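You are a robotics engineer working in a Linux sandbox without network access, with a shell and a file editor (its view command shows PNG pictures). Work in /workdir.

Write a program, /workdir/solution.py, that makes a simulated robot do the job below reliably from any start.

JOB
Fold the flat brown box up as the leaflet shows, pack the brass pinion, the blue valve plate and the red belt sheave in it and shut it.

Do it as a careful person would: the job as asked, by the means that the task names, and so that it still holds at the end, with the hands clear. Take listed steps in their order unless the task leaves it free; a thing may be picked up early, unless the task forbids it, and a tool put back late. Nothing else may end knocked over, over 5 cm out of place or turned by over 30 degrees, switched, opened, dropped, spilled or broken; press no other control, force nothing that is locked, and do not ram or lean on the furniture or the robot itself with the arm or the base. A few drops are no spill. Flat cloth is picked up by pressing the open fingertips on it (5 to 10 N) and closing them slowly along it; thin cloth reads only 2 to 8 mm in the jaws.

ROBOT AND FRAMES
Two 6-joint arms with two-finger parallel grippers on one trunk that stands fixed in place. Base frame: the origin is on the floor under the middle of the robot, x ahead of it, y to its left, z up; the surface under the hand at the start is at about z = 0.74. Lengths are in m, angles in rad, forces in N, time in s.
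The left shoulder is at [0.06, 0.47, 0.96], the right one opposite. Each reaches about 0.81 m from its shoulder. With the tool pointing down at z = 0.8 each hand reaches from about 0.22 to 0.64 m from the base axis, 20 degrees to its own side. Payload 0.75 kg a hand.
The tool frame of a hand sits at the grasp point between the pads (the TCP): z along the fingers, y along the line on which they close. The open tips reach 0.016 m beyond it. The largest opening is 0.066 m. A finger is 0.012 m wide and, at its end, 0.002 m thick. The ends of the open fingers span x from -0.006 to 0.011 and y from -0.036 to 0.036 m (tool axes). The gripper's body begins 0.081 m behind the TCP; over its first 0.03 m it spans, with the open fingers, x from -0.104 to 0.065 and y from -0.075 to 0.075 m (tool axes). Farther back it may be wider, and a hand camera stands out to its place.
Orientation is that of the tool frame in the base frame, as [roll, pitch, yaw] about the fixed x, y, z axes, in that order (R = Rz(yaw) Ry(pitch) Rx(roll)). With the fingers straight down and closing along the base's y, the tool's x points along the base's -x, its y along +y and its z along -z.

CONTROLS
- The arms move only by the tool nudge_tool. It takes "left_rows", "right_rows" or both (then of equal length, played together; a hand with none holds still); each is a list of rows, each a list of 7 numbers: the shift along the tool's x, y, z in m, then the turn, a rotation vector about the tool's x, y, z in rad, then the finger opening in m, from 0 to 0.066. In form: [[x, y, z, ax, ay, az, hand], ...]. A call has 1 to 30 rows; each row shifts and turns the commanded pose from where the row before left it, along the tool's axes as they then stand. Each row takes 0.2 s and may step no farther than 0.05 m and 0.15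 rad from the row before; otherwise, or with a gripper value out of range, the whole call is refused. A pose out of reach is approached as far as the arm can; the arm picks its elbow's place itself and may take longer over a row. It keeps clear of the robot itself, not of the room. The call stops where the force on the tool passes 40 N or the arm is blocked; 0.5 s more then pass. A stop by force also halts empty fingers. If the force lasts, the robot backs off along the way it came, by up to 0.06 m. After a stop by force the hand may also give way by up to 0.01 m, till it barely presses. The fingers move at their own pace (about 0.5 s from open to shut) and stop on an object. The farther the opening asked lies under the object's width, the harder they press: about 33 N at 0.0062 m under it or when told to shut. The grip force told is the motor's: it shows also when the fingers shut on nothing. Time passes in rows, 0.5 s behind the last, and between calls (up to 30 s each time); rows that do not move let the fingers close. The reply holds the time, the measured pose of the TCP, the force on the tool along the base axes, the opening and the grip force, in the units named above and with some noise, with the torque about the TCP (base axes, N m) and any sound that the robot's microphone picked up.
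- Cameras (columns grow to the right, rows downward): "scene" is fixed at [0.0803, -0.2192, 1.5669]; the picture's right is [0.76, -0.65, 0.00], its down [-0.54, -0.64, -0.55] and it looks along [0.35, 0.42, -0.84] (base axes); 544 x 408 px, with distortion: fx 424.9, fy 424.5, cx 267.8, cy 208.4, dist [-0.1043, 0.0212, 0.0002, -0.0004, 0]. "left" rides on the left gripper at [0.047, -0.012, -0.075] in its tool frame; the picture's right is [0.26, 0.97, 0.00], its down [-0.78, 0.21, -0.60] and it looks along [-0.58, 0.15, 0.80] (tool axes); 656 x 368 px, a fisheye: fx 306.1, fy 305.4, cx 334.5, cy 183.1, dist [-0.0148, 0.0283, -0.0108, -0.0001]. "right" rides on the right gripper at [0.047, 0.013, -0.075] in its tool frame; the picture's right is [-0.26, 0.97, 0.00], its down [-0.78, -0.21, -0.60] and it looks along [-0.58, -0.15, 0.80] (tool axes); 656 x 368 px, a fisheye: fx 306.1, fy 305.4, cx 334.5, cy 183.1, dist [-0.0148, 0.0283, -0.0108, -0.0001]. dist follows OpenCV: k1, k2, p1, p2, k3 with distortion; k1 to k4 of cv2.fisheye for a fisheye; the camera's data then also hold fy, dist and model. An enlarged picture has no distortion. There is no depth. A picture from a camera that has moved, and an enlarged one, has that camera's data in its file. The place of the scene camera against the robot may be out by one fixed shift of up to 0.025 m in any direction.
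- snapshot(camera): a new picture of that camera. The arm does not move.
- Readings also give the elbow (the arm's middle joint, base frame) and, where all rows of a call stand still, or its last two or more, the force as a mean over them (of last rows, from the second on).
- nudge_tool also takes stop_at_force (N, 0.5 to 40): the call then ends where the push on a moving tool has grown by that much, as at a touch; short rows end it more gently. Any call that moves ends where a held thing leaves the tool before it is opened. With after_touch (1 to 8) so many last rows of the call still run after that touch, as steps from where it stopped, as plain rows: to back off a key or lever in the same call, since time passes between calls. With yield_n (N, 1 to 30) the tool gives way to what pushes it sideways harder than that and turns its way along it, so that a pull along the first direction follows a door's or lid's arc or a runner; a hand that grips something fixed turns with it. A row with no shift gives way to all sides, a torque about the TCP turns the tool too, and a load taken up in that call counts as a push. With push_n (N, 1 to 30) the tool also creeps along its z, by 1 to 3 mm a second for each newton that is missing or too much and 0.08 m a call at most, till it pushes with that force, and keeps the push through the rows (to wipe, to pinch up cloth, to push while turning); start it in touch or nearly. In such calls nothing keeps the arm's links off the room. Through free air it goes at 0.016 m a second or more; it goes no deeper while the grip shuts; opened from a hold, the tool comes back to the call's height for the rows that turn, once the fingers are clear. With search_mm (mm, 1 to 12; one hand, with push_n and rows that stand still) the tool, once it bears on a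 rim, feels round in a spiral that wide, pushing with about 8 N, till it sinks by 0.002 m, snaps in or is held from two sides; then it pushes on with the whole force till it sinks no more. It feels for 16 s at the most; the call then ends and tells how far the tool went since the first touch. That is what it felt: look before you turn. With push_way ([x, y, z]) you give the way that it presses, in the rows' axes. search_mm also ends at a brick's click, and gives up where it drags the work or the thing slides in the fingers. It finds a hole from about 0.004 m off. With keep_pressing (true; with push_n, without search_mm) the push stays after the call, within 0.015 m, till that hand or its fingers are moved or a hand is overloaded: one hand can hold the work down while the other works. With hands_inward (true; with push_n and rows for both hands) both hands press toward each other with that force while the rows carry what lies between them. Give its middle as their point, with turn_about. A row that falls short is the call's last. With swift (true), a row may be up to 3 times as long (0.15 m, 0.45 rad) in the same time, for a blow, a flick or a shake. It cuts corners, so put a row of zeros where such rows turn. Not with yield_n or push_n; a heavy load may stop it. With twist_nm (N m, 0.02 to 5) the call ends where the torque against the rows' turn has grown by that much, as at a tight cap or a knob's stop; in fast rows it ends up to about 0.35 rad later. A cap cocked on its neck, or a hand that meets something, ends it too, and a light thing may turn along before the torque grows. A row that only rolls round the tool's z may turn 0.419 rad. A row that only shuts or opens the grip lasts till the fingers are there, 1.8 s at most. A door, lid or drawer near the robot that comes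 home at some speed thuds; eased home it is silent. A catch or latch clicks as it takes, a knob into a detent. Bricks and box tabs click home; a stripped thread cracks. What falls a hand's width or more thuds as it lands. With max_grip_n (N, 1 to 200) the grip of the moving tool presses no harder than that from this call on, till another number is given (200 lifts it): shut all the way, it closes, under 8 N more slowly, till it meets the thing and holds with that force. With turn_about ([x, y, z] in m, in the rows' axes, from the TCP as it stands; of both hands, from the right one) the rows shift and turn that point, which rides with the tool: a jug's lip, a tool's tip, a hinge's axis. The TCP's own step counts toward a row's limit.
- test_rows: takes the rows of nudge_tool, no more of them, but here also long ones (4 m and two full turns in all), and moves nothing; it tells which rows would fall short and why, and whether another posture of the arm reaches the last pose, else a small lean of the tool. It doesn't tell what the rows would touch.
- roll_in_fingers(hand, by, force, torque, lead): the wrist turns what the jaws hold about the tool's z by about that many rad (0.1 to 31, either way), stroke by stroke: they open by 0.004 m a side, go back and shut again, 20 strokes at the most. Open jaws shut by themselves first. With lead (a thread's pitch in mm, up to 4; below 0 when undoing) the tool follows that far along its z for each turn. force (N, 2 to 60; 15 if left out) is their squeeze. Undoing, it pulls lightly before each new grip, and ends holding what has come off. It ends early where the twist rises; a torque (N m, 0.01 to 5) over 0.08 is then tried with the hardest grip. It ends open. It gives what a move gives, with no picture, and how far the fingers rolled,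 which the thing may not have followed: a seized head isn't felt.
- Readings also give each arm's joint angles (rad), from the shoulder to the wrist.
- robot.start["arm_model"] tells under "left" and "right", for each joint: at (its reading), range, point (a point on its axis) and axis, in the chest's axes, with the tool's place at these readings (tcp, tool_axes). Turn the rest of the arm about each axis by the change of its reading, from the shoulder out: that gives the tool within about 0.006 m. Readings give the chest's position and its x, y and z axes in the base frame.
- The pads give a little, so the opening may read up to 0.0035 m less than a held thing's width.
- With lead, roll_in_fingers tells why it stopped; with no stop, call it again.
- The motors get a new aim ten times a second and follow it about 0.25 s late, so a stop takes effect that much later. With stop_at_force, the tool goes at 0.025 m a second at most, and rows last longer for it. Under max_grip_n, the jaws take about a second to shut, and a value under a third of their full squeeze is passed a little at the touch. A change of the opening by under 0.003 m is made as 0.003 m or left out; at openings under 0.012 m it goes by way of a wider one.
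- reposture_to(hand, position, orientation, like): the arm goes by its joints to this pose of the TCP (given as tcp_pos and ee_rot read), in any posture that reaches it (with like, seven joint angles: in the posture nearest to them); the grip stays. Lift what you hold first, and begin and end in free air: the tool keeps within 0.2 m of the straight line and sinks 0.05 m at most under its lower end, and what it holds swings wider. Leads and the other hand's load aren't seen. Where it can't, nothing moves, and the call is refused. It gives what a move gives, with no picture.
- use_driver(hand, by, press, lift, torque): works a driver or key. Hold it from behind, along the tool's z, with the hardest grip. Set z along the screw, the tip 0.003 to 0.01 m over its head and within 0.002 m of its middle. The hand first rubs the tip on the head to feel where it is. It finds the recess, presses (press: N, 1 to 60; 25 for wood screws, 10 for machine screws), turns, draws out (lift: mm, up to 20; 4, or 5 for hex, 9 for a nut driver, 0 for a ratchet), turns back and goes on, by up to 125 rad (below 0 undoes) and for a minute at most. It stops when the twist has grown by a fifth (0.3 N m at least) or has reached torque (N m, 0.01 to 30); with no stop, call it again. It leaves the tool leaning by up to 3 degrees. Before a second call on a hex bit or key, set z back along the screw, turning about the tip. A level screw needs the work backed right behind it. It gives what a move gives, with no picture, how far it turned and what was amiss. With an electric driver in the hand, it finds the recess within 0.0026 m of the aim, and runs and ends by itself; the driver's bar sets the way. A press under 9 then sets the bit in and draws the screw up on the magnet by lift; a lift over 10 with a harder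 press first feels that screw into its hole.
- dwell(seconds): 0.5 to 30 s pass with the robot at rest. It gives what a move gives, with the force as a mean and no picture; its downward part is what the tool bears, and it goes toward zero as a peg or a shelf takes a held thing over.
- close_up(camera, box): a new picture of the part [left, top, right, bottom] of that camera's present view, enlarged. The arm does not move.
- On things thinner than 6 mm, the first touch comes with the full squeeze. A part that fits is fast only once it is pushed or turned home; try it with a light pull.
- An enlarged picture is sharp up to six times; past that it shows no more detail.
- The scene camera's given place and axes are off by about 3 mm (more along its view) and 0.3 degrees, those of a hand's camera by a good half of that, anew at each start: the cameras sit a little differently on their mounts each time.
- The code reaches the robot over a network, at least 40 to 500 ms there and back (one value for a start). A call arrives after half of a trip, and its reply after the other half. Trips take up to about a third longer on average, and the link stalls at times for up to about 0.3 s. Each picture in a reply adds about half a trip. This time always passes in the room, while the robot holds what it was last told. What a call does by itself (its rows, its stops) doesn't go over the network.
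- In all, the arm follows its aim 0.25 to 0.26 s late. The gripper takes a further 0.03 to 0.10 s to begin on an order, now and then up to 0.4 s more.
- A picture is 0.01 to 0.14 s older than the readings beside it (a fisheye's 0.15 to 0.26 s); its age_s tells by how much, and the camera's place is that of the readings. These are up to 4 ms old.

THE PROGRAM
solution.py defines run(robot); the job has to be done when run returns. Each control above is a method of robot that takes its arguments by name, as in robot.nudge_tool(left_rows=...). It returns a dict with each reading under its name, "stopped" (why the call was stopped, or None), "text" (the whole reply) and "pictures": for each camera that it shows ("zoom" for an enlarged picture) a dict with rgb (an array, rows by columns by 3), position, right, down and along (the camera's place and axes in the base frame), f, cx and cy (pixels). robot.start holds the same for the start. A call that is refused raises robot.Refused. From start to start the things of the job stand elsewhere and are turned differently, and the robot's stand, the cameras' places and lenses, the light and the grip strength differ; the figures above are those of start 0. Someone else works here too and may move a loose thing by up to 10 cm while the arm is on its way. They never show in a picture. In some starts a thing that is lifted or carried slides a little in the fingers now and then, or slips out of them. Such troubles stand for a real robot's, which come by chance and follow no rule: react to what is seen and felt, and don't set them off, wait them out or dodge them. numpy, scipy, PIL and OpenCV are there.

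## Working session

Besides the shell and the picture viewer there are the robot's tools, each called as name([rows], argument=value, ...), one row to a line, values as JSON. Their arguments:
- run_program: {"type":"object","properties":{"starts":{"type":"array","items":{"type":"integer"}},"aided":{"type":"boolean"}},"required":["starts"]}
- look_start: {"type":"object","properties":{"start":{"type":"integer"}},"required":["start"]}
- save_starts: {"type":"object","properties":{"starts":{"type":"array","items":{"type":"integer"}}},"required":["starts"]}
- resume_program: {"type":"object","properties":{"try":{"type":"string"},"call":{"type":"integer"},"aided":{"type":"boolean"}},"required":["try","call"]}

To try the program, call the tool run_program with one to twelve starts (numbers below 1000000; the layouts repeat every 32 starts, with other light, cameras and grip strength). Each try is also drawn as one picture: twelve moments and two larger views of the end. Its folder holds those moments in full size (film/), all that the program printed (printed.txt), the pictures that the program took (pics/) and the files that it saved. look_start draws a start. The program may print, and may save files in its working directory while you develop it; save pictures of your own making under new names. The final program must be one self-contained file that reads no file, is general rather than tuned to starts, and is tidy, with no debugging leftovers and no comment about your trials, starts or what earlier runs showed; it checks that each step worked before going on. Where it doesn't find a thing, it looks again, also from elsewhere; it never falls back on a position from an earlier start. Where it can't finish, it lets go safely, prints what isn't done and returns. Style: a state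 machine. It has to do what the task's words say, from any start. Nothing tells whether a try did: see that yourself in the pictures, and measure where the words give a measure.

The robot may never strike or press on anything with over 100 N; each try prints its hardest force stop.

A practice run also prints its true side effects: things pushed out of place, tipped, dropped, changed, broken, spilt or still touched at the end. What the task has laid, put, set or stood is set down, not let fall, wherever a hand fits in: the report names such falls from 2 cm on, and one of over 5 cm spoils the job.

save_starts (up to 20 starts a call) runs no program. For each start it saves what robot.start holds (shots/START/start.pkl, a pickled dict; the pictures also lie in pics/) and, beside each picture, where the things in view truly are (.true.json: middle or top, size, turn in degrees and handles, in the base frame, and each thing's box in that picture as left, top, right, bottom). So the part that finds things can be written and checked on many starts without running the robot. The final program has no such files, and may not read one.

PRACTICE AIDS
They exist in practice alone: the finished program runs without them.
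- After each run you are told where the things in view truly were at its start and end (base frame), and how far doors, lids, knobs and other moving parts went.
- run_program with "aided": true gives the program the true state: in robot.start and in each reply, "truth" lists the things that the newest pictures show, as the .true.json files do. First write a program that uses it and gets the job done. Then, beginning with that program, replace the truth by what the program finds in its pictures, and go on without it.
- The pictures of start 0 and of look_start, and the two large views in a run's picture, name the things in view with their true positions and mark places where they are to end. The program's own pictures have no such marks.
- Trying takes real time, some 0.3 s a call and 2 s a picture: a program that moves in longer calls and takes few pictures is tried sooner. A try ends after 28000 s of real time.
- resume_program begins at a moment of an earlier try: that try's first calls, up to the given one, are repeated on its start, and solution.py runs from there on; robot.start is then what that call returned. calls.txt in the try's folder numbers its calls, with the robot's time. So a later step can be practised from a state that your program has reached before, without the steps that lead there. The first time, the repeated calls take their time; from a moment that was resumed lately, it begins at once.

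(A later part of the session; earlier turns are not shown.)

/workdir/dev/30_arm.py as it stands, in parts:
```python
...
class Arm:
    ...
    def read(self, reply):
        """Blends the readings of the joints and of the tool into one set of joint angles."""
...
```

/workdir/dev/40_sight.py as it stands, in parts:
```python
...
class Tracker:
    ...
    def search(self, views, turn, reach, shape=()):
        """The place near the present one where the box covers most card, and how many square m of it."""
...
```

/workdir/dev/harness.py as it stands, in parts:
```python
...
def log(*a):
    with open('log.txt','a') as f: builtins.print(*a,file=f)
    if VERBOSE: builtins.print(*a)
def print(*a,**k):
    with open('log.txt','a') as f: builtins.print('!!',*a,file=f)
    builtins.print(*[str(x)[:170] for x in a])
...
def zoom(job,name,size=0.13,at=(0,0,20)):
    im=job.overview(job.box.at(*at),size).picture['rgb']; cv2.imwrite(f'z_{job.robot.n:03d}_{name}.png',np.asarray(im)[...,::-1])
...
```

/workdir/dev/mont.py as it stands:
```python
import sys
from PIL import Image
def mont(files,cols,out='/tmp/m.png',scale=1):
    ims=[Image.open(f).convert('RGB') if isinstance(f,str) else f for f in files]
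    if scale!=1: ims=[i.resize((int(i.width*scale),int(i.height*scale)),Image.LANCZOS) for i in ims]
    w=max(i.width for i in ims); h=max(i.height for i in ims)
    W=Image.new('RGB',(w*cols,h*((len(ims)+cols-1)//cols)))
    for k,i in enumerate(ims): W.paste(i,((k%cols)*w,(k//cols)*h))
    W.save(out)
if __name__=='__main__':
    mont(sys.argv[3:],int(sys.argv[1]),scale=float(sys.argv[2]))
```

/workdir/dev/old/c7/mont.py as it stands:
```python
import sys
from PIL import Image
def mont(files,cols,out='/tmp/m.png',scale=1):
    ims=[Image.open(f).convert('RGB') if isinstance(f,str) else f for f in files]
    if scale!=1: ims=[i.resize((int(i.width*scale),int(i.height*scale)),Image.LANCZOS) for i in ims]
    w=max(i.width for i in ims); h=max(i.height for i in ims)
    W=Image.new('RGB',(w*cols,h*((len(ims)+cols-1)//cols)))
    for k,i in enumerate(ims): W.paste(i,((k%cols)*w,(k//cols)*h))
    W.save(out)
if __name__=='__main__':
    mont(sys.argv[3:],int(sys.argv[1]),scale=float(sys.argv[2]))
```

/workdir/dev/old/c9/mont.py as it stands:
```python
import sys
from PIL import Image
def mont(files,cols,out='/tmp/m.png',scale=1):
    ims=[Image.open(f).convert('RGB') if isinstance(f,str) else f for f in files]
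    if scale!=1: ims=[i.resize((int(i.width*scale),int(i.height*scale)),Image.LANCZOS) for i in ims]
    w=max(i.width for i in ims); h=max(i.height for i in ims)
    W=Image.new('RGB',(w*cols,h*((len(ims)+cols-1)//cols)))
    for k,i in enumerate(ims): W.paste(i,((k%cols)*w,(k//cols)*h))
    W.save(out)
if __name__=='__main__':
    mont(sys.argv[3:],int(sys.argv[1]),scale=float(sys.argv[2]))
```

```bash
cd /workdir; dev/out 091_start0 "## call .* BACK_WALL" 190; echo; dev/out 091_start5 "## call .* FRONT_WALL" 190 | head -50
```

```text
## call 144 BACK_WALL real 711
look 149 [349, 433, 73] m0.00 t=298 d[ 2 -2]0 @[0.38, 0.052]3 WT=84/88 IW=95/91
   wall IW=97 @=[0.381, 0.049]3 | r [-1 -76 28] e[-1 -3 -2] F[-1 -3 3] g8.5
look 154 [393, 455, 96] m0.00 t=307 d[ 2 -2]1 @[0.387, -0.007]0 nFE=90/86
look 158 [364, 187, 38] m0.02 t=315 d[ 2 -2]1 @[0.387, -0.007]0
look 164 [386, 194, 44] m0.04 t=331 d[ 3 -1]1 @[0.387, -0.008]0 BW=-0/6 L=31/0
look 170 [432, 242, 95] m0.00 t=353 d[ 3 -4]0 @[0.387, -0.011]0 fFE=90/88 WT=90/87 IW=89/91 BW=-0/9 L=37/36
## call 170 PACK real 862
look 174 [483, 245, 271] m0.00 t=359 d[ 3 -3]0 @[0.387, -0.011]0 BW=8/9
  seen 176 brass [0.434, -0.307] 0.42 0.89[ 5 -2] | blue [0.375, -0.228] 0.77[ 3 -2]0 0.87[ 5 -1]0 | red [0.496, -0.229] 0.88[ 2 -2] 0.21
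  seen 179 brass [0.434, -0.307] 0.90[ 1 -3] 0.41 | blue [0.375, -0.228] 0.51[ 1 -3]3 0.83[ 4 -1]0 | red [0.496, -0.229] 0.86[ 1 -4] 0.89[ 4 -2]
   shut WT=90 IW=89 BW=8 L=37 @=[0.387, -0.011]0 | l [-4 274 172] e[-2 2 -1] F[5 -1 -3] g65.8 | r [43 -293  4] e[-3 3 -2] F[-1 -1 3] g46.0
   set  | l [-4 274 172] e[-2 2 -1] F[4 -2 -3] g65.8 | r [-35 -28  8] e[-3 0 -1] F[-2 -2 9] g46.0
  seen 184 brass [0.352, -0.04] 0.75[ 2 -3] 0.51[2 1] | blue [0.375, -0.228] 0.00 0.76[ 5 -1]0 | red [0.496, -0.229] 0.00 0.41
  seen 187 brass [0.352, -0.04] 0.42 0.93[ 4 -1] | blue [0.375, -0.228] 0.87[ 2 -2]0 0.00 | red [0.496, -0.229] 0.89[ 1 -2] 0.00
   shut  | l [-4 274 172] e[-2 2 -1] F[4 -2 -3] g65.8 | r [-15 -215  4] e[-3 0 -2] F[-2 -2 4] g39.4
   set  | l [-4 274 172] e[-2 2 -1] F[5 -2 -4] g65.8 | r [33 0 8] e[-2 0 -1] F[2 2 7] g39.4
  seen 192 brass [0.352, -0.04] 0.38 0.93[ 4 -1] | blue [0.421, -0.011] 0.72[ 1 -4]0 0.42 | red [0.496, -0.229] 0.00 0.00
  seen 195 brass [0.352, -0.04] 0.46 0.92[4 0] | blue [0.421, -0.011] 0.26 0.60[3 0]0 | red [0.496, -0.229] 0.88[ 1 -3] 0.39
   shut  | l [-4 274 172] e[-2 2 -1] F[4 -1 -2] g65.8 | r [104 -218  3] e[-3 0 -3] F[-4 -2 3] g49.0
   set  | l [-4 274 172] e[-2 2 -1] F[5 -2 -3] g65.8 | r [-34 30  8] e[-2 0 -1] F[-3 -3 7] g49.0
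  seen 200 brass [0.352, -0.04] 0.52[ 2 -4] 0.73[ 3 -3] | blue [0.421, -0.011] 0.59[ 2 -3]0 0.00 | red [0.354, 0.019] 0.89[ 1 -3] 0.30
## call 200 FAR_WING real 976
look 204 [372, 490, 63] m0.03 t=415 d[ 3 -2]0 @[0.387, -0.011]0
   wall IW=91 | r [-1 -72 30] e[-1 1 0] F[0 0 5] g8.7
look 209 [423, 378, 72] m0.03 t=425 d[ 3 -2]-0 @[0.388, -0.106]0
look 215 [368, 157, 92] m0.00 t=442 d[ 2 -2]-0 @[0.388, -0.106]0 BW=-0/0 L=0/0
look 219 [359, 135, 90] m0.01 t=450 d[ 3 -2]-0 @[0.388, -0.106]1 fW=10/10
   short -1.9 WT=88 BW=0 L=0 fW=167 @=[0.389, -0.106]1 | l [46 222 15] e[0 1 -2] F[4 -1 6] g30.0
look 225 [353, 142, 92] m0.00 t=465 d[ 2 -2]0 @[0.389, -0.106]1 fW=96/97
## call 225 NEAR_WING real 1164
look 230 [417, 481, 71] m0.03 t=474 d[ 2 -1]0 @[0.389, -0.106]1 WT=88/85 BW=3/4 L=7/7
   wall BW=3 L=7 | r [1 -72 30] e[1 1 0] F[1 0 4] g8.7
look 235 [446, 522, 104] m0.05 t=483 d[ 1 -2]0 @[0.429, -0.105]1 FW=89/91 IW=92/92
look 240 [345, 131, 79] m0.00 t=498 d[2 0]0 @[0.429, -0.105]1 BW=-0/-0 L=0/0
look 244 [349, 115, 76] m0.01 t=506 d[ 3 -1]-0 @[0.428, -0.105]1 nW=20/20
   short 0.2 BW=0 L=0 fW=96 nW=161 @=[0.428, -0.105]1 | l [-48 217 16] e[-2 -4 -1] F[-6 1 5] g29.8
look 250 [401, 89, 64] m0.00 t=522 d[ 2 -2]-0 @[0.428, -0.105]1 nW=93/92
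## call 250 FLAP real 1340
look 255 [444, 127, 59] m0.00 t=531 d[ 3 -1]-0 @[0.428, -0.106]1
look 259 [429, 122, 58] m0.01 t=539 d[ 2 -2]-0 @[0.428, -0.106]1 FL=15/16
   short -1.9 nW=93 FL=95 | l [38 253 31] e[-2 -2 -2] F[-6 10 3] g24.8
look 264 [440, 158, 58] m0.01 t=551 d[ 3 -1]-0 @[0.427, -0.107]1 FL=53/53
## call 264 SHUT real 1452
look 268 [464, 590, 74] m0.03 t=558 d[ 2 -1]-0 @[0.427, -0.107]1 BW=3/4 L=7/6
   wall IW=93 BW=3 L=7 FL=53 | r [0 -73 30] e[0 0 0] F[-4 -3 4] g8.7
look 273 [415, 519, 95] m0.04 t=567 d[ 3 -1]0 @[0.392, -0.012]0 WT=86/82
look 277 [472, 517, 90] m0.03 t=574 d[ 3 -1]0 @[0.392, -0.012]0
look 283 [255, 0, 23] m0.18 t=594 d[ 3 -2]0 @[0.392, -0.012]0 BW=4/89 L=31/71
   swung WT=86 L=31 @=[0.392, -0.012]0 | l [-4 -14 95] e[-4 -1 -3] F[0 -1 3] g0.0 | r [-2 -123 141] e[-2 0 -1] F[-7 -5 1] g36.0
   in L=22 | l [-8 66 36] e[-8 -13  4] F[-2 1 -1] g0.0 | r [-10 -35 67] e[-10 12  2] F[0 2 3] g36.0
look 290 [567, 455, 421] m0.01 t=614 d[ 3 -1]-0 @[0.393, -0.01]1 BW=3/7 L=22/17 FL=53/56
   shut [    0.  -380. -2204. -4176. -6347. -8573.]
!! Trying to shut the lid: the lid did not stay down
look 294 [584, 478, 314] m0.01 t=617 d[ 3 -1]-0 @[0.393, -0.01]1 BW=3/4 L=22/21 FL=53/52
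## call 294 SHUT real 1630
look 298 [469, 483, 75] m0.03 t=634 d[ 3 -2]-0 @[0.393, -0.01]1
look 304 [258, 0, 76] m0.18 t=654 d[ 3 -2]-0 @[0.393, -0.01]1 BW=4/89 L=33/71
   swung L=33 | l [-5 -17 95] e[-5 -4 -3] F[1 -1 3] g0.0 | r [-1 -122 141] e[-2 1 -1] F[-6 -5 -1] g36.0
   in L=23 | l [-9 65 35] e[-9 -14  3] F[-1 0 -3] g0.0 | r [-11 -34 66] e[-11 13  1] F[0 1 3] g36.0
look 311 [558, 486, 301] m0.01 t=674 d[ 3 -2]-0 @[0.393, -0.01]1 WT=87/79 BW=3/6 L=23/19 FL=53/55
   shut [    0.  -445. -2190. -4153. -6350. -8536.]
!! Trying to shut the lid: the lid did not stay down
look 315 [566, 486, 298] m0.01 t=678 d[ 3 -2]-0 @[0.393, -0.01]1 BW=3/3 L=23/22 FL=53/52
## call 315 SHUT real 1783
look 319 [467, 496, 79] m0.03 t=692 d[ 3 -2]-0 @[0.393, -0.01]1
look 325 [264, 0, 121] m0.17 t=712 d[ 3 -2]-0 @[0.393, -0.01]1 BW=4/89 L=35/71
   swung L=35 | l [-6 -16 94] e[-6 -3 -4] F[0 -1 3] g0.0 | r [-1 -121 141] e[-1 2 -1] F[-6 -5 1] g36.0
   in L=24 | l [-9 64 36] e[-9 -15  4] F[-2 2 -2] g0.0 | r [-10 -35 67] e[-10 12  1] F[0 1 3] g36.0
look 332 [532, 479, 309] m0.01 t=732 d[ 3 -3]-0 @[0.393, -0.01]1 BW=3/7 L=24/19 FL=53/56
   shut [    0.  -440. -2230. -4216. -6352. -8587.]
!! Trying to shut the lid: the lid did not stay down
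look 336 [560, 492, 318] m0.01 t=736 d[ 4 -1]-0 @[0.393, -0.01]1 WT=87/77 BW=3/4 L=24/23 FL=53/53
## call 336 SHUT real 1936
look 340 [480, 503, 74] m0.03 t=754 d[ 3 -2]-0 @[0.393, -0.01]1
look 346 [278, 0, 124] m0.18 t=772 d[ 3 -1]-0 @[0.393, -0.01]1 BW=4/89 L=36/71
   swung L=36 | l [-6 -18 93] e[-6 -4 -5] F[0 -2 2] g0.0 | r [-1 -124 140] e[-1 0 -2] F[-6 -5 0] g36.0
   in L=26 | l [-9 64 36] e[-9 -15  4] F[-2 1 -1] g0.0 | r [-10 -34 66] e[-10 13  1] F[1 1 3] g36.0
look 353 [544, 481, 310] m0.01 t=793 d[ 4 -2]-0 @[0.393, -0.01]1 BW=3/7 L=26/20 FL=53/56
   shut [    0.  -381. -2179. -4116. -6255. -8488.]
!! Trying to shut the lid: the lid did not stay down
look 357 [570, 505, 341] m0.01 t=796 d[ 4 -2]-0 @[0.393, -0.01]1 IW=92/94 BW=3/2 L=26/26 FL=53/51
!! Not done: shut the lid
!! fS=92 nS=89 fFE=90 nFE=90 fBE=92 nBE=90 FW=89 WT=87 IW=92 BW=3 L=26 fW=96 nW=93 FL=53 real 2092

## call 132 FRONT_WALL real 622
look 136 [431, 57, 85] m0.00 t=269 d[3 3]0 @[0.381, 0.049]2 nFE=91/90
look 141 [309, 79, 143] m0.00 t=283 d[2 3]0 @[0.381, 0.049]2 fS=92/91 nS=90/87
look 146 [306, 76, 123] m0.00 t=295 d[2 2]1 @[0.381, 0.05]2 WT=10/11(3) IW=3/2
   seated nS=90 fFE=90 nFE=90 fBE=91 nBE=90 FW=89 WT=71 IW=102 @=[0.381, 0.05]3 | r [0 -72 16] e[0 1 6] F[-11 -14 14] g12.0
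   seated WT=78 | r [-1 -74  7] e[-1 -1 -4] F[-7 -8 2] g8.5
   HEARD 151 click, click
   pushed WT=80 IW=99 | r [0 -75  7] e[0 -2 -3] F[9 10 -5] g16.3
look 155 [242, 80, 115] m0.01 t=324 d[2 2]0 @[0.381, 0.05]2 fFE=90/90 FW=90/88 WT=80/81(5) IW=99/91(6)
   pressed WT=87 IW=92 | r [1 -71 78] e[1 0 -2] F[1 -1 -4] g0.0
## call 156 BACK_WALL real 808
look 161 [253, 450, 72] m0.00 t=341 d[1 3]0 @[0.381, 0.05]2 WT=87/87 IW=92/91
   wall IW=94 | r [-1 -76 28] e[-1 -3 -2] F[-1 -1 3] g8.8
look 166 [285, 452, 83] m0.00 t=350 d[1 2]-0 @[0.391, -0.012]0
look 170 [318, 198, 44] m0.07 t=358 d[2 3]-0 @[0.391, -0.012]0
look 176 [321, 203, 45] m0.09 t=376 d[2 3]-0 @[0.391, -0.013]0 BW=-0/5 L=30/1
look 182 [189, 16, 76] m0.13 t=398 d[26 41]4 @[0.39, -0.021]0 TILT9 nFE=90/85 WT=91/87 IW=88/91 BW=-0/57 L=18/-6
## call 182 PACK real 972
look 186 [54, 21, 13] m0.70 t=414 d[4 4]7 @[0.354, -0.132]20 TILT22 WT=87/87 IW=92/91 BW=23/57
  seen 188 brass [0.334, -0.313] 0.42 0.38 | blue [0.493, -0.235] 0.80[4 2]0 0.30 | red [0.394, -0.236] 0.84[3 2] 0.00
  seen 191 brass [0.334, -0.313] 0.42 0.34 | blue [0.493, -0.235] 0.82[5 1]-3 0.31 | red [0.394, -0.236] 0.84[4 1] 0.00
  seen 194 brass [0.334, -0.313] 0.35 0.32 | blue [0.493, -0.235] 0.84[4 1]0 0.30 | red [0.394, -0.236] 0.70[4 0] 0.00
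  seen 197 brass [0.334, -0.313] 0.35 0.51[4 3] | blue [0.493, -0.235] 0.50 0.82[4 2]0 | red [0.394, -0.236] 0.84[4 1] 0.90[4 2]
  seen 200 brass [0.334, -0.313] 0.42 0.46 | blue [0.493, -0.235] 0.21 0.74[3 3]0 | red [0.394, -0.236] 0.00 0.00
!! Trying to pack the three parts: the brass pinion is not to be seen
look 204 [267, 4, 203] m0.06 t=442 d[10 22]0 @[0.354, -0.132]20 TILT22 fFE=90/88 BW=23/-16 L=12/26
## call 204 PACK real 1101
look 208 [250, 6, 219] m0.05 t=456 d[10 22]1 @[0.354, -0.132]20 TILT22 L=12/29
  seen 210 brass [0.334, -0.313] 0.42 0.43 | blue [0.493, -0.235] 0.80[5 2]0 0.31 | red [0.394, -0.236] 0.85[4 1] 0.00
  seen 213 brass [0.334, -0.313] 0.44 0.34 | blue [0.493, -0.235] 0.82[4 0]-3 0.31 | red [0.394, -0.236] 0.87[4 0] 0.00
  seen 216 brass [0.334, -0.313] 0.35 0.42 | blue [0.493, -0.235] 0.84[5 0]-3 0.31 | red [0.394, -0.236] 0.70[ 5 -1] 0.00
  seen 219 brass [0.334, -0.313] 0.34 0.51[4 4] | blue [0.493, -0.235] 0.52[5 2]0 0.82[3 3]0 | red [0.394, -0.236] 0.84[4 1] 0.90[3 3]
  seen 222 brass [0.334, -0.313] 0.38 0.48 | blue [0.493, -0.235] 0.18 0.79[2 4]0 | red [0.394, -0.236] 0.00 0.00
!! Trying to pack the three parts: the brass pinion is not to be seen
look 226 [243, 5, 197] m0.02 t=480 d[11 22]0 @[0.354, -0.132]20 TILT22 BW=23/-13 L=12/21
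## call 226 PACK real 1207
look 230 [237, 2, 203] m0.05 t=493 d[11 22]0 @[0.354, -0.132]20 TILT22 L=12/23
  seen 232 brass [0.334, -0.313] 0.40 0.43 | blue [0.493, -0.235] 0.81[5 1]0 0.31 | red [0.394, -0.236] 0.84[4 1] 0.00
  seen 235 brass [0.334, -0.313] 0.41 0.44 | blue [0.493, -0.235] 0.82[ 5 -1]-3 0.30 | red [0.394, -0.236] 0.86[ 5 -1] 0.00
  seen 238 brass [0.334, -0.313] 0.35 0.43 | blue [0.493, -0.235] 0.85[5 0]-3 0.30 | red [0.394, -0.236] 0.68[ 5 -1] 0.00
  seen 241 brass [0.334, -0.313] 0.34 0.51[3 4] | blue [0.493, -0.235] 0.51[5 2]0 0.82[3 4]0 | red [0.394, -0.236] 0.84[4 1] 0.90[3 4]
  seen 244 brass [0.334, -0.313] 0.42 0.46 | blue [0.493, -0.235] 0.22 0.75[3 4]0 | red [0.394, -0.236] 0.00 0.00
!! Trying to pack the three parts: the brass pinion is not to be seen
look 248 [251, 3, 204] m0.03 t=518 d[12 22]0 @[0.354, -0.132]20 TILT22 L=12/20
## call 248 PACK real 1315
look 252 [240, 4, 205] m0.05 t=531 d[11 22]0 @[0.354, -0.132]20 TILT22 L=12/23
  seen 254 brass [0.334, -0.313] 0.39 0.43 | blue [0.493, -0.235] 0.80[6 1]-3 0.30 | red [0.394, -0.236] 0.85[5 0] 0.00
  seen 257 brass [0.334, -0.313] 0.48 0.34 | blue [0.493, -0.235] 0.84[ 5 -1]-3 0.31 | red [0.394, -0.236] 0.87[ 5 -1] 0.00
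  seen 260 brass [0.334, -0.313] 0.35 0.43 | blue [0.493, -0.235] 0.84[ 6 -1]-3 0.30 | red [0.394, -0.236] 0.71[ 5 -1] 0.00
  seen 263 brass [0.334, -0.313] 0.36 0.51[3 4] | blue [0.493, -0.235] 0.51[5 1]0 0.82[3 4]0 | red [0.394, -0.236] 0.83[5 0] 0.89[3 4]
```

```bash
cd /workdir; for s in 4 12 2 6; do echo == $s; dev/out "091_start$s" "## call .* BACK_WALL" 150 | sed -n '5,8p'; done; ls -d runs/08[245]*; dev/out 091_start0 "## call .* NEAR_SIDE" 170 | sed '/BACK_WALL/q'; python3 dev/mont.py 1 0.6 runs/091_start0/d_164.jpg runs/091_start0/d_170.jpg runs/091_start5/d_176.jpg runs/091_start5/d_182.jpg runs/091_start5/d_186.jpg
```

```text
== 4
look 143 [344, 205, 35] m0.02 t=277 d[ 6 -3]-0 @[0.382, -0.005]1
look 149 [354, 180, 34] m0.03 t=294 d[ 6 -3]-0 @[0.382, -0.005]1 BW=-0/5 L=30/0
look 155 [436, 221, 157] m0.00 t=315 d[ 6 -3]-0 @[0.383, -0.005]1 WT=89/87 IW=90/91 BW=-0/34 L=15/16
## call 155 PACK real 797
== 12
look 160 [412, 181, 9] m0.01 t=347 d[ 5 -3]-1 @[0.384, -0.006]1
look 166 [412, 192, 18] m0.02 t=365 d[ 5 -2]-1 @[0.384, -0.007]1 BW=-0/5 L=29/1
look 172 [422, 259, 148] m0.00 t=388 d[ 5 -3]-0 @[0.384, -0.011]0 nFE=90/87 WT=94/86 IW=85/91 BW=-0/21 L=20/20
## call 172 PACK real 941
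== 2
look 150 [353, 171, 57] m0.00 t=365 d[0 2]-0 @[0.388, -0.009]1
look 156 [355, 198, 58] m0.00 t=384 d[0 1]-0 @[0.388, -0.009]1 BW=-0/4 L=29/1
look 162 [389, 325, 175] m0.00 t=407 d[-1  1]-0 @[0.389, -0.011]1 WT=94/86 IW=85/91 BW=-0/31 L=14/15
## call 162 PACK real 963
== 6
look 179 [304, 203, 53] m0.02 t=350 d[1 2]0 @[0.389, -0.009]0
look 185 [308, 195, 54] m0.03 t=366 d[0 2]0 @[0.389, -0.01]0 BW=-0/6 L=31/-0
look 191 [347, 259, 177] m0.00 t=388 d[0 1]0 @[0.389, -0.012]0 WT=89/86 IW=90/91 BW=-0/27 L=20/19
## call 191 PACK real 955
runs/082_start0
runs/082_start11
runs/082_start4
runs/082_start5
runs/082_start6
runs/082_start8
runs/084_start1
runs/084_start3
runs/084_start4
runs/084_start6
runs/084_start7
runs/084_start8
runs/085_start1
runs/085_start10
runs/085_start12
runs/085_start13
runs/085_start4
runs/085_start9
## call 72 NEAR_SIDE real 277
look 77 [342, 239, 102] m0.01 t=132 d[3 0]0 @[0.417, 0.086]4
look 82 [347, 144, 84] m0.01 t=140 d[3 0]0 @[0.417, 0.086]4 nS=14/13
   short 3.0 fS=91 nS=146 fFE=-34 nFE=-24 fBE=-33 nBE=-24 @=[0.417, 0.086]4 | l [-31 45 30] e[-1 -1 3] F[-9 7 14] g66.0
   short 1.8 nS=148 nFE=-31 nBE=-31 | l [-30 45 29] e[0 -1 2] F[-7 2 14] g65.8
   short 1.3 nFE=-33 nBE=-33 | l [-30 45 29] e[0 -1 2] F[-5 -2 13] g65.8
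   short 0.8 nFE=-38 nBE=-38 | l [-30 45 28] e[1 0 1] F[-5 -1 12] g65.8
look 91 [394, 204, 56] m0.01 t=159 d[ 2 -1]0 @[0.418, 0.087]4 nS=88/89 nFE=-20/-20 nBE=-20/-21
## call 91 BACK_EARS real 372
look 96 [438, 199, 89] m0.01 t=167 d[ 3 -1]0 @[0.399, 0.079]3
look 101 [442, 188, 92] m0.01 t=179 d[ 3 -1]0 @[0.399, 0.079]3 nS=82/82 nBE=90/91(6)
look 106 [402, 157, 95] m0.01 t=192 d[ 3 -2]0 @[0.399, 0.08]3 fS=82/82 fBE=93/95
## call 106 FRONT_EARS real 455
look 111 [419, 84, 144] m0.02 t=201 d[ 3 -1]0 @[0.386, 0.021]3 fBE=93/92
look 116 [431, 77, 126] m0.02 t=214 d[ 3 -1]0 @[0.386, 0.021]3 nS=81/74 nFE=92/88(6)
look 121 [427, 71, 89] m0.03 t=228 d[ 3 -1]0 @[0.386, 0.021]3 fS=77/78 fFE=93/90(6) nFE=92/93(6)
## call 121 FRONT_WALL real 545
look 125 [451, 78, 96] m0.03 t=234 d[ 3 -1]-0 @[0.38, 0.052]4 nFE=91/90
look 130 [362, 88, 148] m0.02 t=248 d[ 2 -1]-0 @[0.38, 0.052]4 fS=92/92 nS=89/88
look 135 [371, 90, 125] m0.02 t=259 d[2 0]1 @[0.38, 0.052]3 WT=19/18(3)
   HEARD 138 click, click
   seated nS=89 fFE=90 nFE=90 fBE=93 nBE=90 FW=90 WT=80 IW=100 @=[0.38, 0.052]3 | r [2 -74 12] e[2 -1 2] F[-9 -11  9] g8.4
   pushed  | r [1 -75  6] e[1 -2 -3] F[7 10 -4] g16.2
look 143 [290, 91, 111] m0.02 t=283 d[ 2 -1]0 @[0.38, 0.052]3 fFE=90/90 FW=89/89 WT=80/80(5) IW=99/91(6)
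   pressed WT=84 IW=95 | r [0 -70 79] e[0 1 -2] F[0 1 -5] g0.0
## call 144 BACK_WALL real 711
```

View /tmp/m.png

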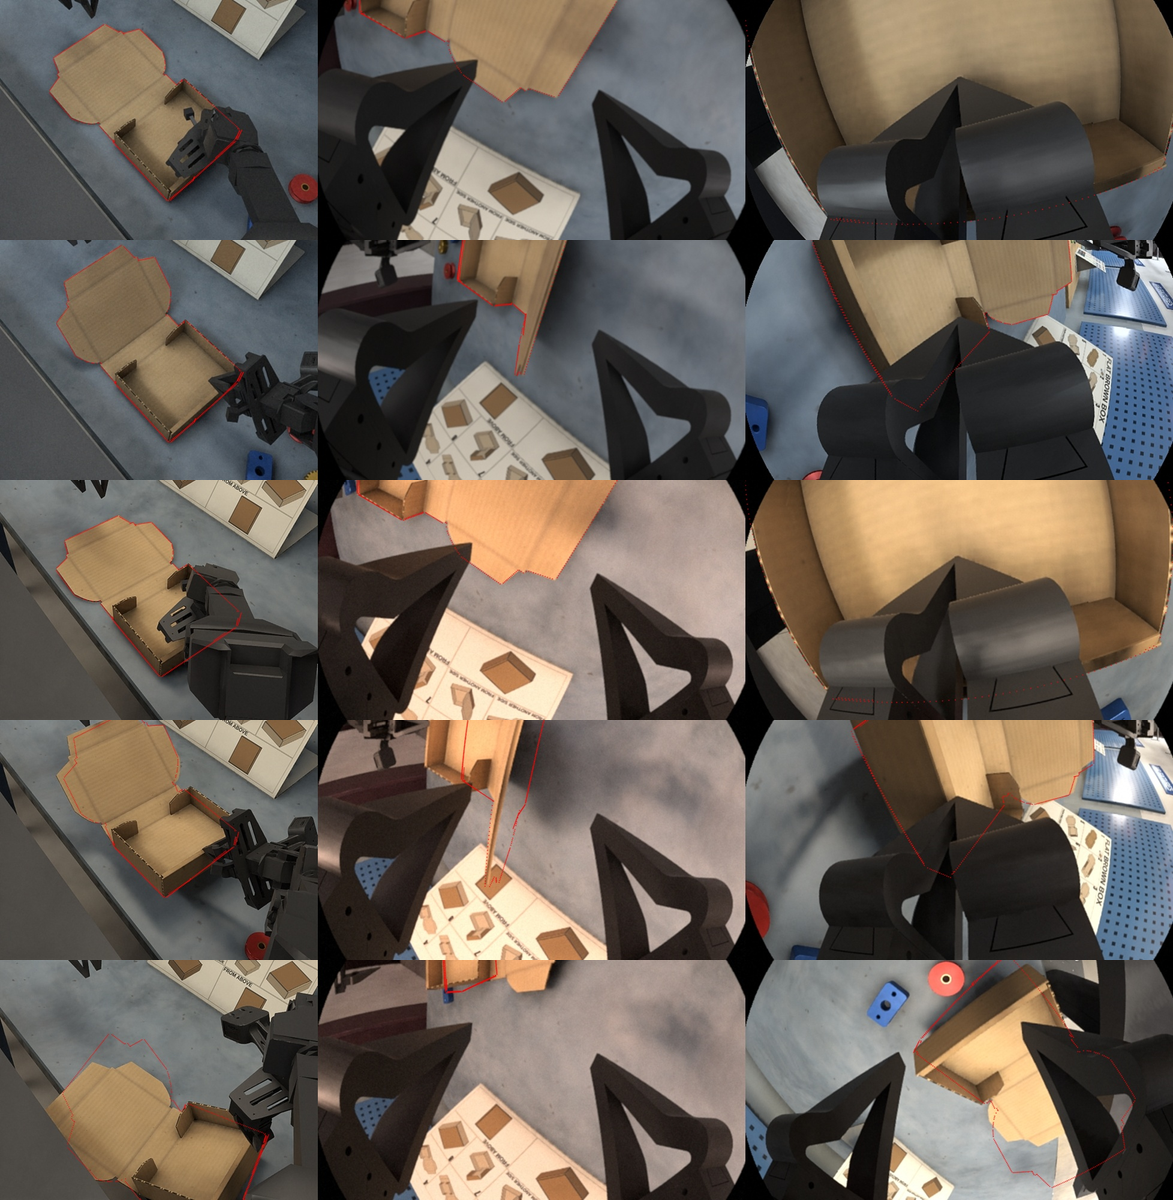

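```bash
cd /workdir; sed -n 175,190p runs/091_start5/calls.txt | tr '\n' ';'; ls runs/091_start5/film; python3 - <<'E'
import glob,cv2,numpy as np,json
fs=sorted(glob.glob('/workdir/runs/091_start5/pics/*zoom.png'))
for f in fs[-14:]: print(f[-14:],end=' ')
E
python3 dev/mont.py 1 0.62 runs/091_start5/d_182.jpg;  python3 - <<'E'
import cv2,numpy as np
a=cv2.imread('/workdir/runs/091_start5/d_182.jpg')[:,:533]; b=cv2.imread('/workdir/runs/091_start4/d_155.jpg')[:,:533]
cv2.imwrite('/tmp/m.png',np.hstack([a,b]))
E
```

```text
175 376.4 s snapshot;176 376.8 s snapshot;177 384.3 s nudge_tool;178 391.1 s nudge_tool;179 397.9 s nudge_tool;180 398.1 s close_up;181 398.5 s snapshot;182 398.9 s snapshot;183 414.1 s nudge_tool;184 414.3 s close_up;185 414.7 s snapshot;186 415.1 s snapshot;187 417.1 s snapshot;188 417.5 s snapshot;189 421.8 s nudge_tool;190 422.0 s snapshot;00_0s.png
01_35s.png
02_69s.png
03_111s.png
04_166s.png
05_278s.png
06_398s.png
07_467s.png
08_495s.png
09_509s.png
10_542s.png
11_556s.png
s/181_zoom.png s/188_zoom.png s/194_zoom.png s/198_zoom.png s/205_zoom.png s/212_zoom.png s/216_zoom.png s/234_zoom.png s/238_zoom.png s/256_zoom.png s/260_zoom.png s/278_zoom.png s/282_zoom.png s/300_zoom.png 
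```

View /tmp/m.png

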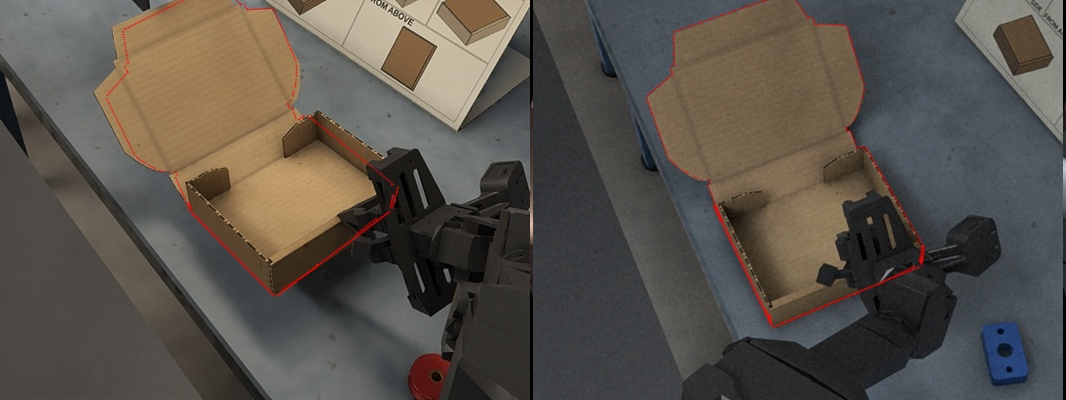

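View /workdir/runs/091_start5/film.png

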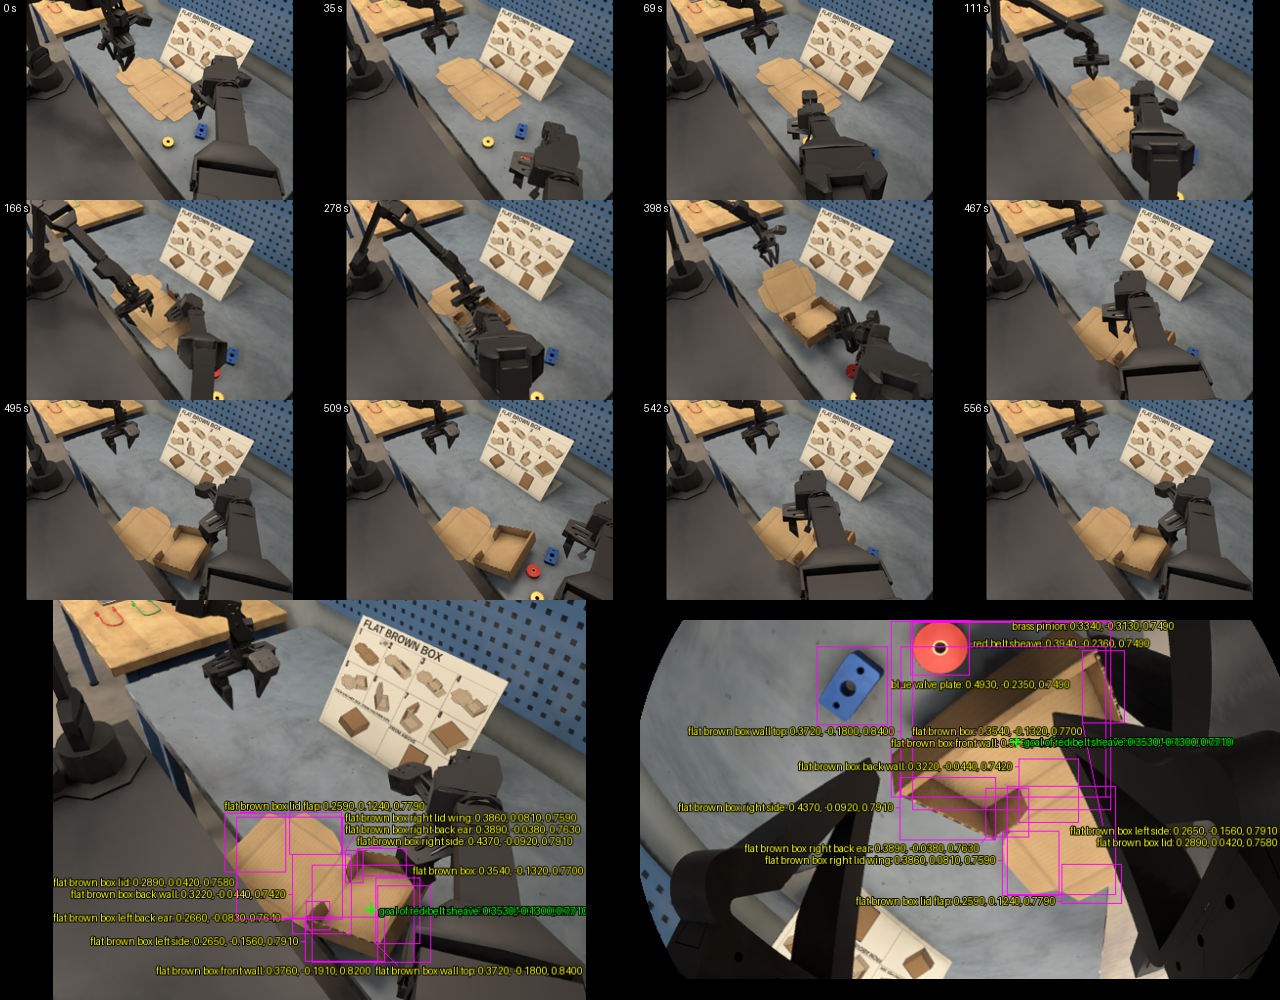

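```bash
cd /workdir; python3 - <<'E'
import cv2,numpy as np,glob,re
def crop(f):
    a=cv2.imread(f); a=a[:,-713:]; return cv2.resize(a[40:260,230:480],None,fx=1.3,fy=1.3,interpolation=cv2.INTER_CUBIC)
ims=[crop('runs/091_start5/d_182.jpg')]
for s in (4,12,0,2,6,11,14):
    L=open(f'runs/091_start{s}/log.txt').read(); L=L[re.search(r'## call \d+ SHUT',L).start():]
    n=re.findall(r'look (\d+)',L)[2]; ims.append(crop(f'runs/091_start{s}/d_{n}.jpg'))
cv2.imwrite('/tmp/m.png',np.vstack([np.hstack(ims[:4]),np.hstack(ims[4:])]))
E
```

```text
(no output)
```

View /tmp/m.png

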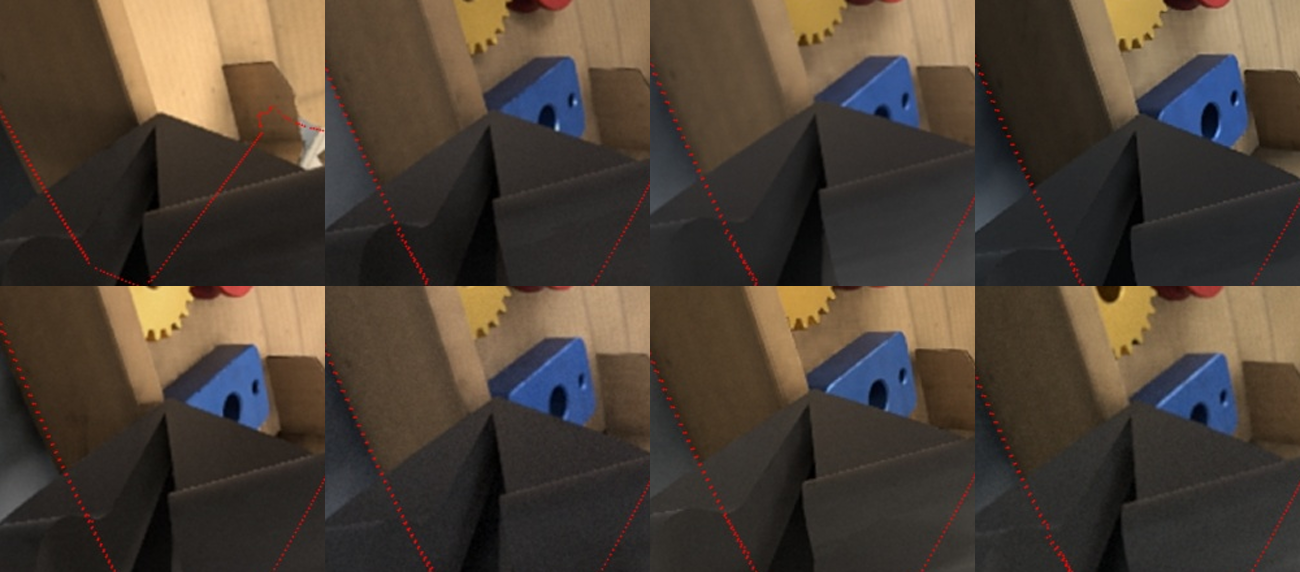

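```bash
cd /workdir; for d in runs/0[789]*; do if grep -q "BACK_WALL" $d/log.txt 2>/dev/null; then echo $(basename $d) $(sed -n '/## call .* BACK_WALL/,/## call .* PACK/p' $d/log.txt | grep -E "^   top|^look" | tail -2 | grep -oE "top|BW=[-0-9/]+|L=[-0-9/]+|[nf]BE=[-0-9/]+| l \[[^]]*\] e\[[^]]*\]" | tr '\n' ' '); fi; done; grep -n "72.5" dev/old/*/70_lid.py | cut -c1-150; grep -l " sw " runs/0[78]*start0/log.txt
```

```text
073_start1 BW=5/6
073_start2 top L=32 L=1 l [-2 -20 203] e[-2 1 -8] BW=0/41 L=14/14
073_start8 top BW=76 L=44 L=1 l [1 -19 202] e[1 1 -8] BW=34/39 L=21/17
074_start8 BW=14/14 L=35/50 BW=14/4 L=35/62
082_start0 top L=26 l [0 -19 203] e[0 2 -8] BW=0/42 L=12/10
082_start11 top L=26 l [-2 -20 203] e[-2 1 -8] BW=0/44 L=12/9
082_start4 top L=56 l [1 -17 203] e[1 3 -7] BW=0/34 L=26/22
082_start5 top L=27 l [1 -19 205] e[1 2 -5] BW=0/40 L=12/12
082_start6 top L=53 l [-1 -20 205] e[-1 0 -6] BW=0/38 L=25/20
082_start8 top BW=88 L=27 l [0 -18 207] e[0 3 -4] BW=39/46 L=12/10
084_start1 top L=29 l [0 -20 203] e[0 1 -8] BW=-0/34 L=12/14
084_start3 top L=29 l [-2 -22 205] e[-2 -1 -6] BW=0/37 L=13/14
084_start4 top L=31 l [1 -19 205] e[1 1 -6] BW=-0/36 L=14/15
084_start6 top L=33 l [-1 -20 207] e[-1 0 -4] BW=-0/35 L=15/15
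084_start7 top L=28 l [0 -20 204] e[0 1 -7] BW=-0/37 L=12/13
084_start8 top BW=87 L=29 l [-1 -19 207] e[-1 1 -4] BW=87/24 L=12/23
085_start1 top L=26 l [-1 -20 205] e[-1 1 -6] BW=-0/35 L=11/10
085_start10 top BW=84 L=35 l [-1 -20 208] e[-1 1 -3] BW=84/35 L=15/16
085_start12 top L=31 l [0 -22 205] e[0 -1 -6] BW=-0/34 L=14/15
085_start13 top L=28 l [-1 -19 207] e[-1 1 -4] BW=-0/45 L=12/9
085_start4 top L=29 l [2 -21 206] e[2 -1 -5] BW=0/37 L=13/13
085_start9 top L=31 l [-3 -20 208] e[-2 0 -3] nBE=87/91 BW=-0/34 L=13/15
091_start0 BW=-0/6 L=31/0 BW=-0/9 L=37/36
091_start11 BW=-0/5 L=30/-0 BW=-0/29 L=18/18
091_start12 BW=-0/5 L=29/1 BW=-0/21 L=20/20
091_start14 BW=-0/6 L=27/-1 BW=-0/36 L=11/12
091_start15 BW=-0/4 L=28/1 BW=-0/35 L=12/14
091_start2 BW=-0/4 L=29/1 BW=-0/31 L=14/15
091_start4 BW=-0/5 L=30/0 BW=-0/34 L=15/16
091_start5 BW=-0/5 L=30/1 BW=-0/57 L=18/-6
091_start6 BW=-0/6 L=31/-0 BW=-0/27 L=20/19
dev/old/c10/70_lid.py:193:        go(box.at(0, -72.5, 47), -1, 6, 0.046, (0, -18), rows=4)
dev/old/c8/70_lid.py:155:        go(box.at(0, -72.5, 47), -1, 6, 0.046, (0, -18), rows=4)
dev/old/c9/70_lid.py:166:        go(box.at(0, -72.5, 47), -1, 6, 0.046, (0, -18), rows=4)
runs/083_start0/log.txt
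```

```bash
cd /workdir; ls runs/091_start0/pics/*.png | tail -4; python3 - <<'E'
import cv2,glob,numpy as np
fs=sorted(glob.glob('/workdir/runs/091_start0/pics/*.png'))[-3:]
ims=[cv2.imread(f) for f in fs]; print([i.shape for i in ims])
z=[i for f,i in zip(fs,ims) if 'zoom' in f][0]; l=[i for f,i in zip(fs,ims) if 'left' in f][0]
z=cv2.resize(z,(900,675),interpolation=cv2.INTER_CUBIC); l=cv2.resize(l,(900,505),interpolation=cv2.INTER_CUBIC)
cv2.imwrite('/tmp/m.png',np.vstack([z[100:600],l[:350]]))
E
for d in runs/08[245]* runs/091*; do echo $(basename $d) $(sed '/## call .* PACK/q' $d/log.txt | grep -oE "[nf]BE=[-0-9]+|[nf]S=[-0-9]+" | awk -F= '{a[$1]=$2} END{for(k in a) printf "%s=%s ",k,a[k]}') $(sed '/## call .* PACK/q' $d/log.txt | grep -oE " L=[-0-9]+" | tail -1); done
```

```text
runs/091_start0/pics/393_right.png
runs/091_start0/pics/395_zoom.png
runs/091_start0/pics/396_left.png
runs/091_start0/pics/397_right.png
[(410, 544, 3), (368, 656, 3), (368, 656, 3)]
082_start0 fS=92 fBE=95 nBE=92 nS=91 L=12
082_start11 fS=92 fBE=95 nBE=91 nS=89 L=12
082_start4 fS=91 fBE=93 nBE=90 nS=89 L=26
082_start5 fS=91 fBE=95 nBE=93 nS=91 L=12
082_start6 fS=92 fBE=94 nBE=91 nS=90 L=25
082_start8 fS=91 fBE=96 nBE=94 nS=90 L=12
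084_start1 fS=92 fBE=93 nBE=89 nS=90 L=12
084_start3 fS=91 fBE=92 nBE=88 nS=89 L=13
084_start4 fS=91 fBE=92 nBE=89 nS=89 L=14
084_start6 fS=92 fBE=93 nBE=89 nS=90 L=15
084_start7 fS=92 fBE=92 nBE=89 nS=90 L=12
084_start8 fS=91 fBE=93 nBE=92 nS=91 L=12
085_start1 fS=92 fBE=93 nBE=89 nS=90 L=11
085_start10 fS=92 fBE=92 nBE=91 nS=92 L=15
085_start12 fS=92 fBE=95 nBE=90 nS=91 L=14
085_start13 fS=89 fBE=92 nBE=90 nS=89 L=12
085_start4 fS=92 fBE=90 nBE=88 nS=88 L=13
085_start9 fS=91 fBE=90 nBE=87 nS=89 L=13
091_start0 fS=92 fBE=93 nBE=90 nS=89 L=37
091_start11 fS=91 fBE=92 nBE=88 nS=90 L=18
091_start12 fS=92 fBE=94 nBE=90 nS=91 L=20
091_start14 fS=89 fBE=89 nBE=90 nS=90 L=11
091_start15 fS=92 fBE=93 nBE=91 nS=90 L=12
091_start2 fS=92 fBE=93 nBE=91 nS=90 L=14
091_start4 fS=90 fBE=89 nBE=89 nS=89 L=15
091_start5 fS=92 fBE=91 nBE=90 nS=90 L=18
091_start6 fS=89 fBE=90 nBE=90 nS=90 L=20
```

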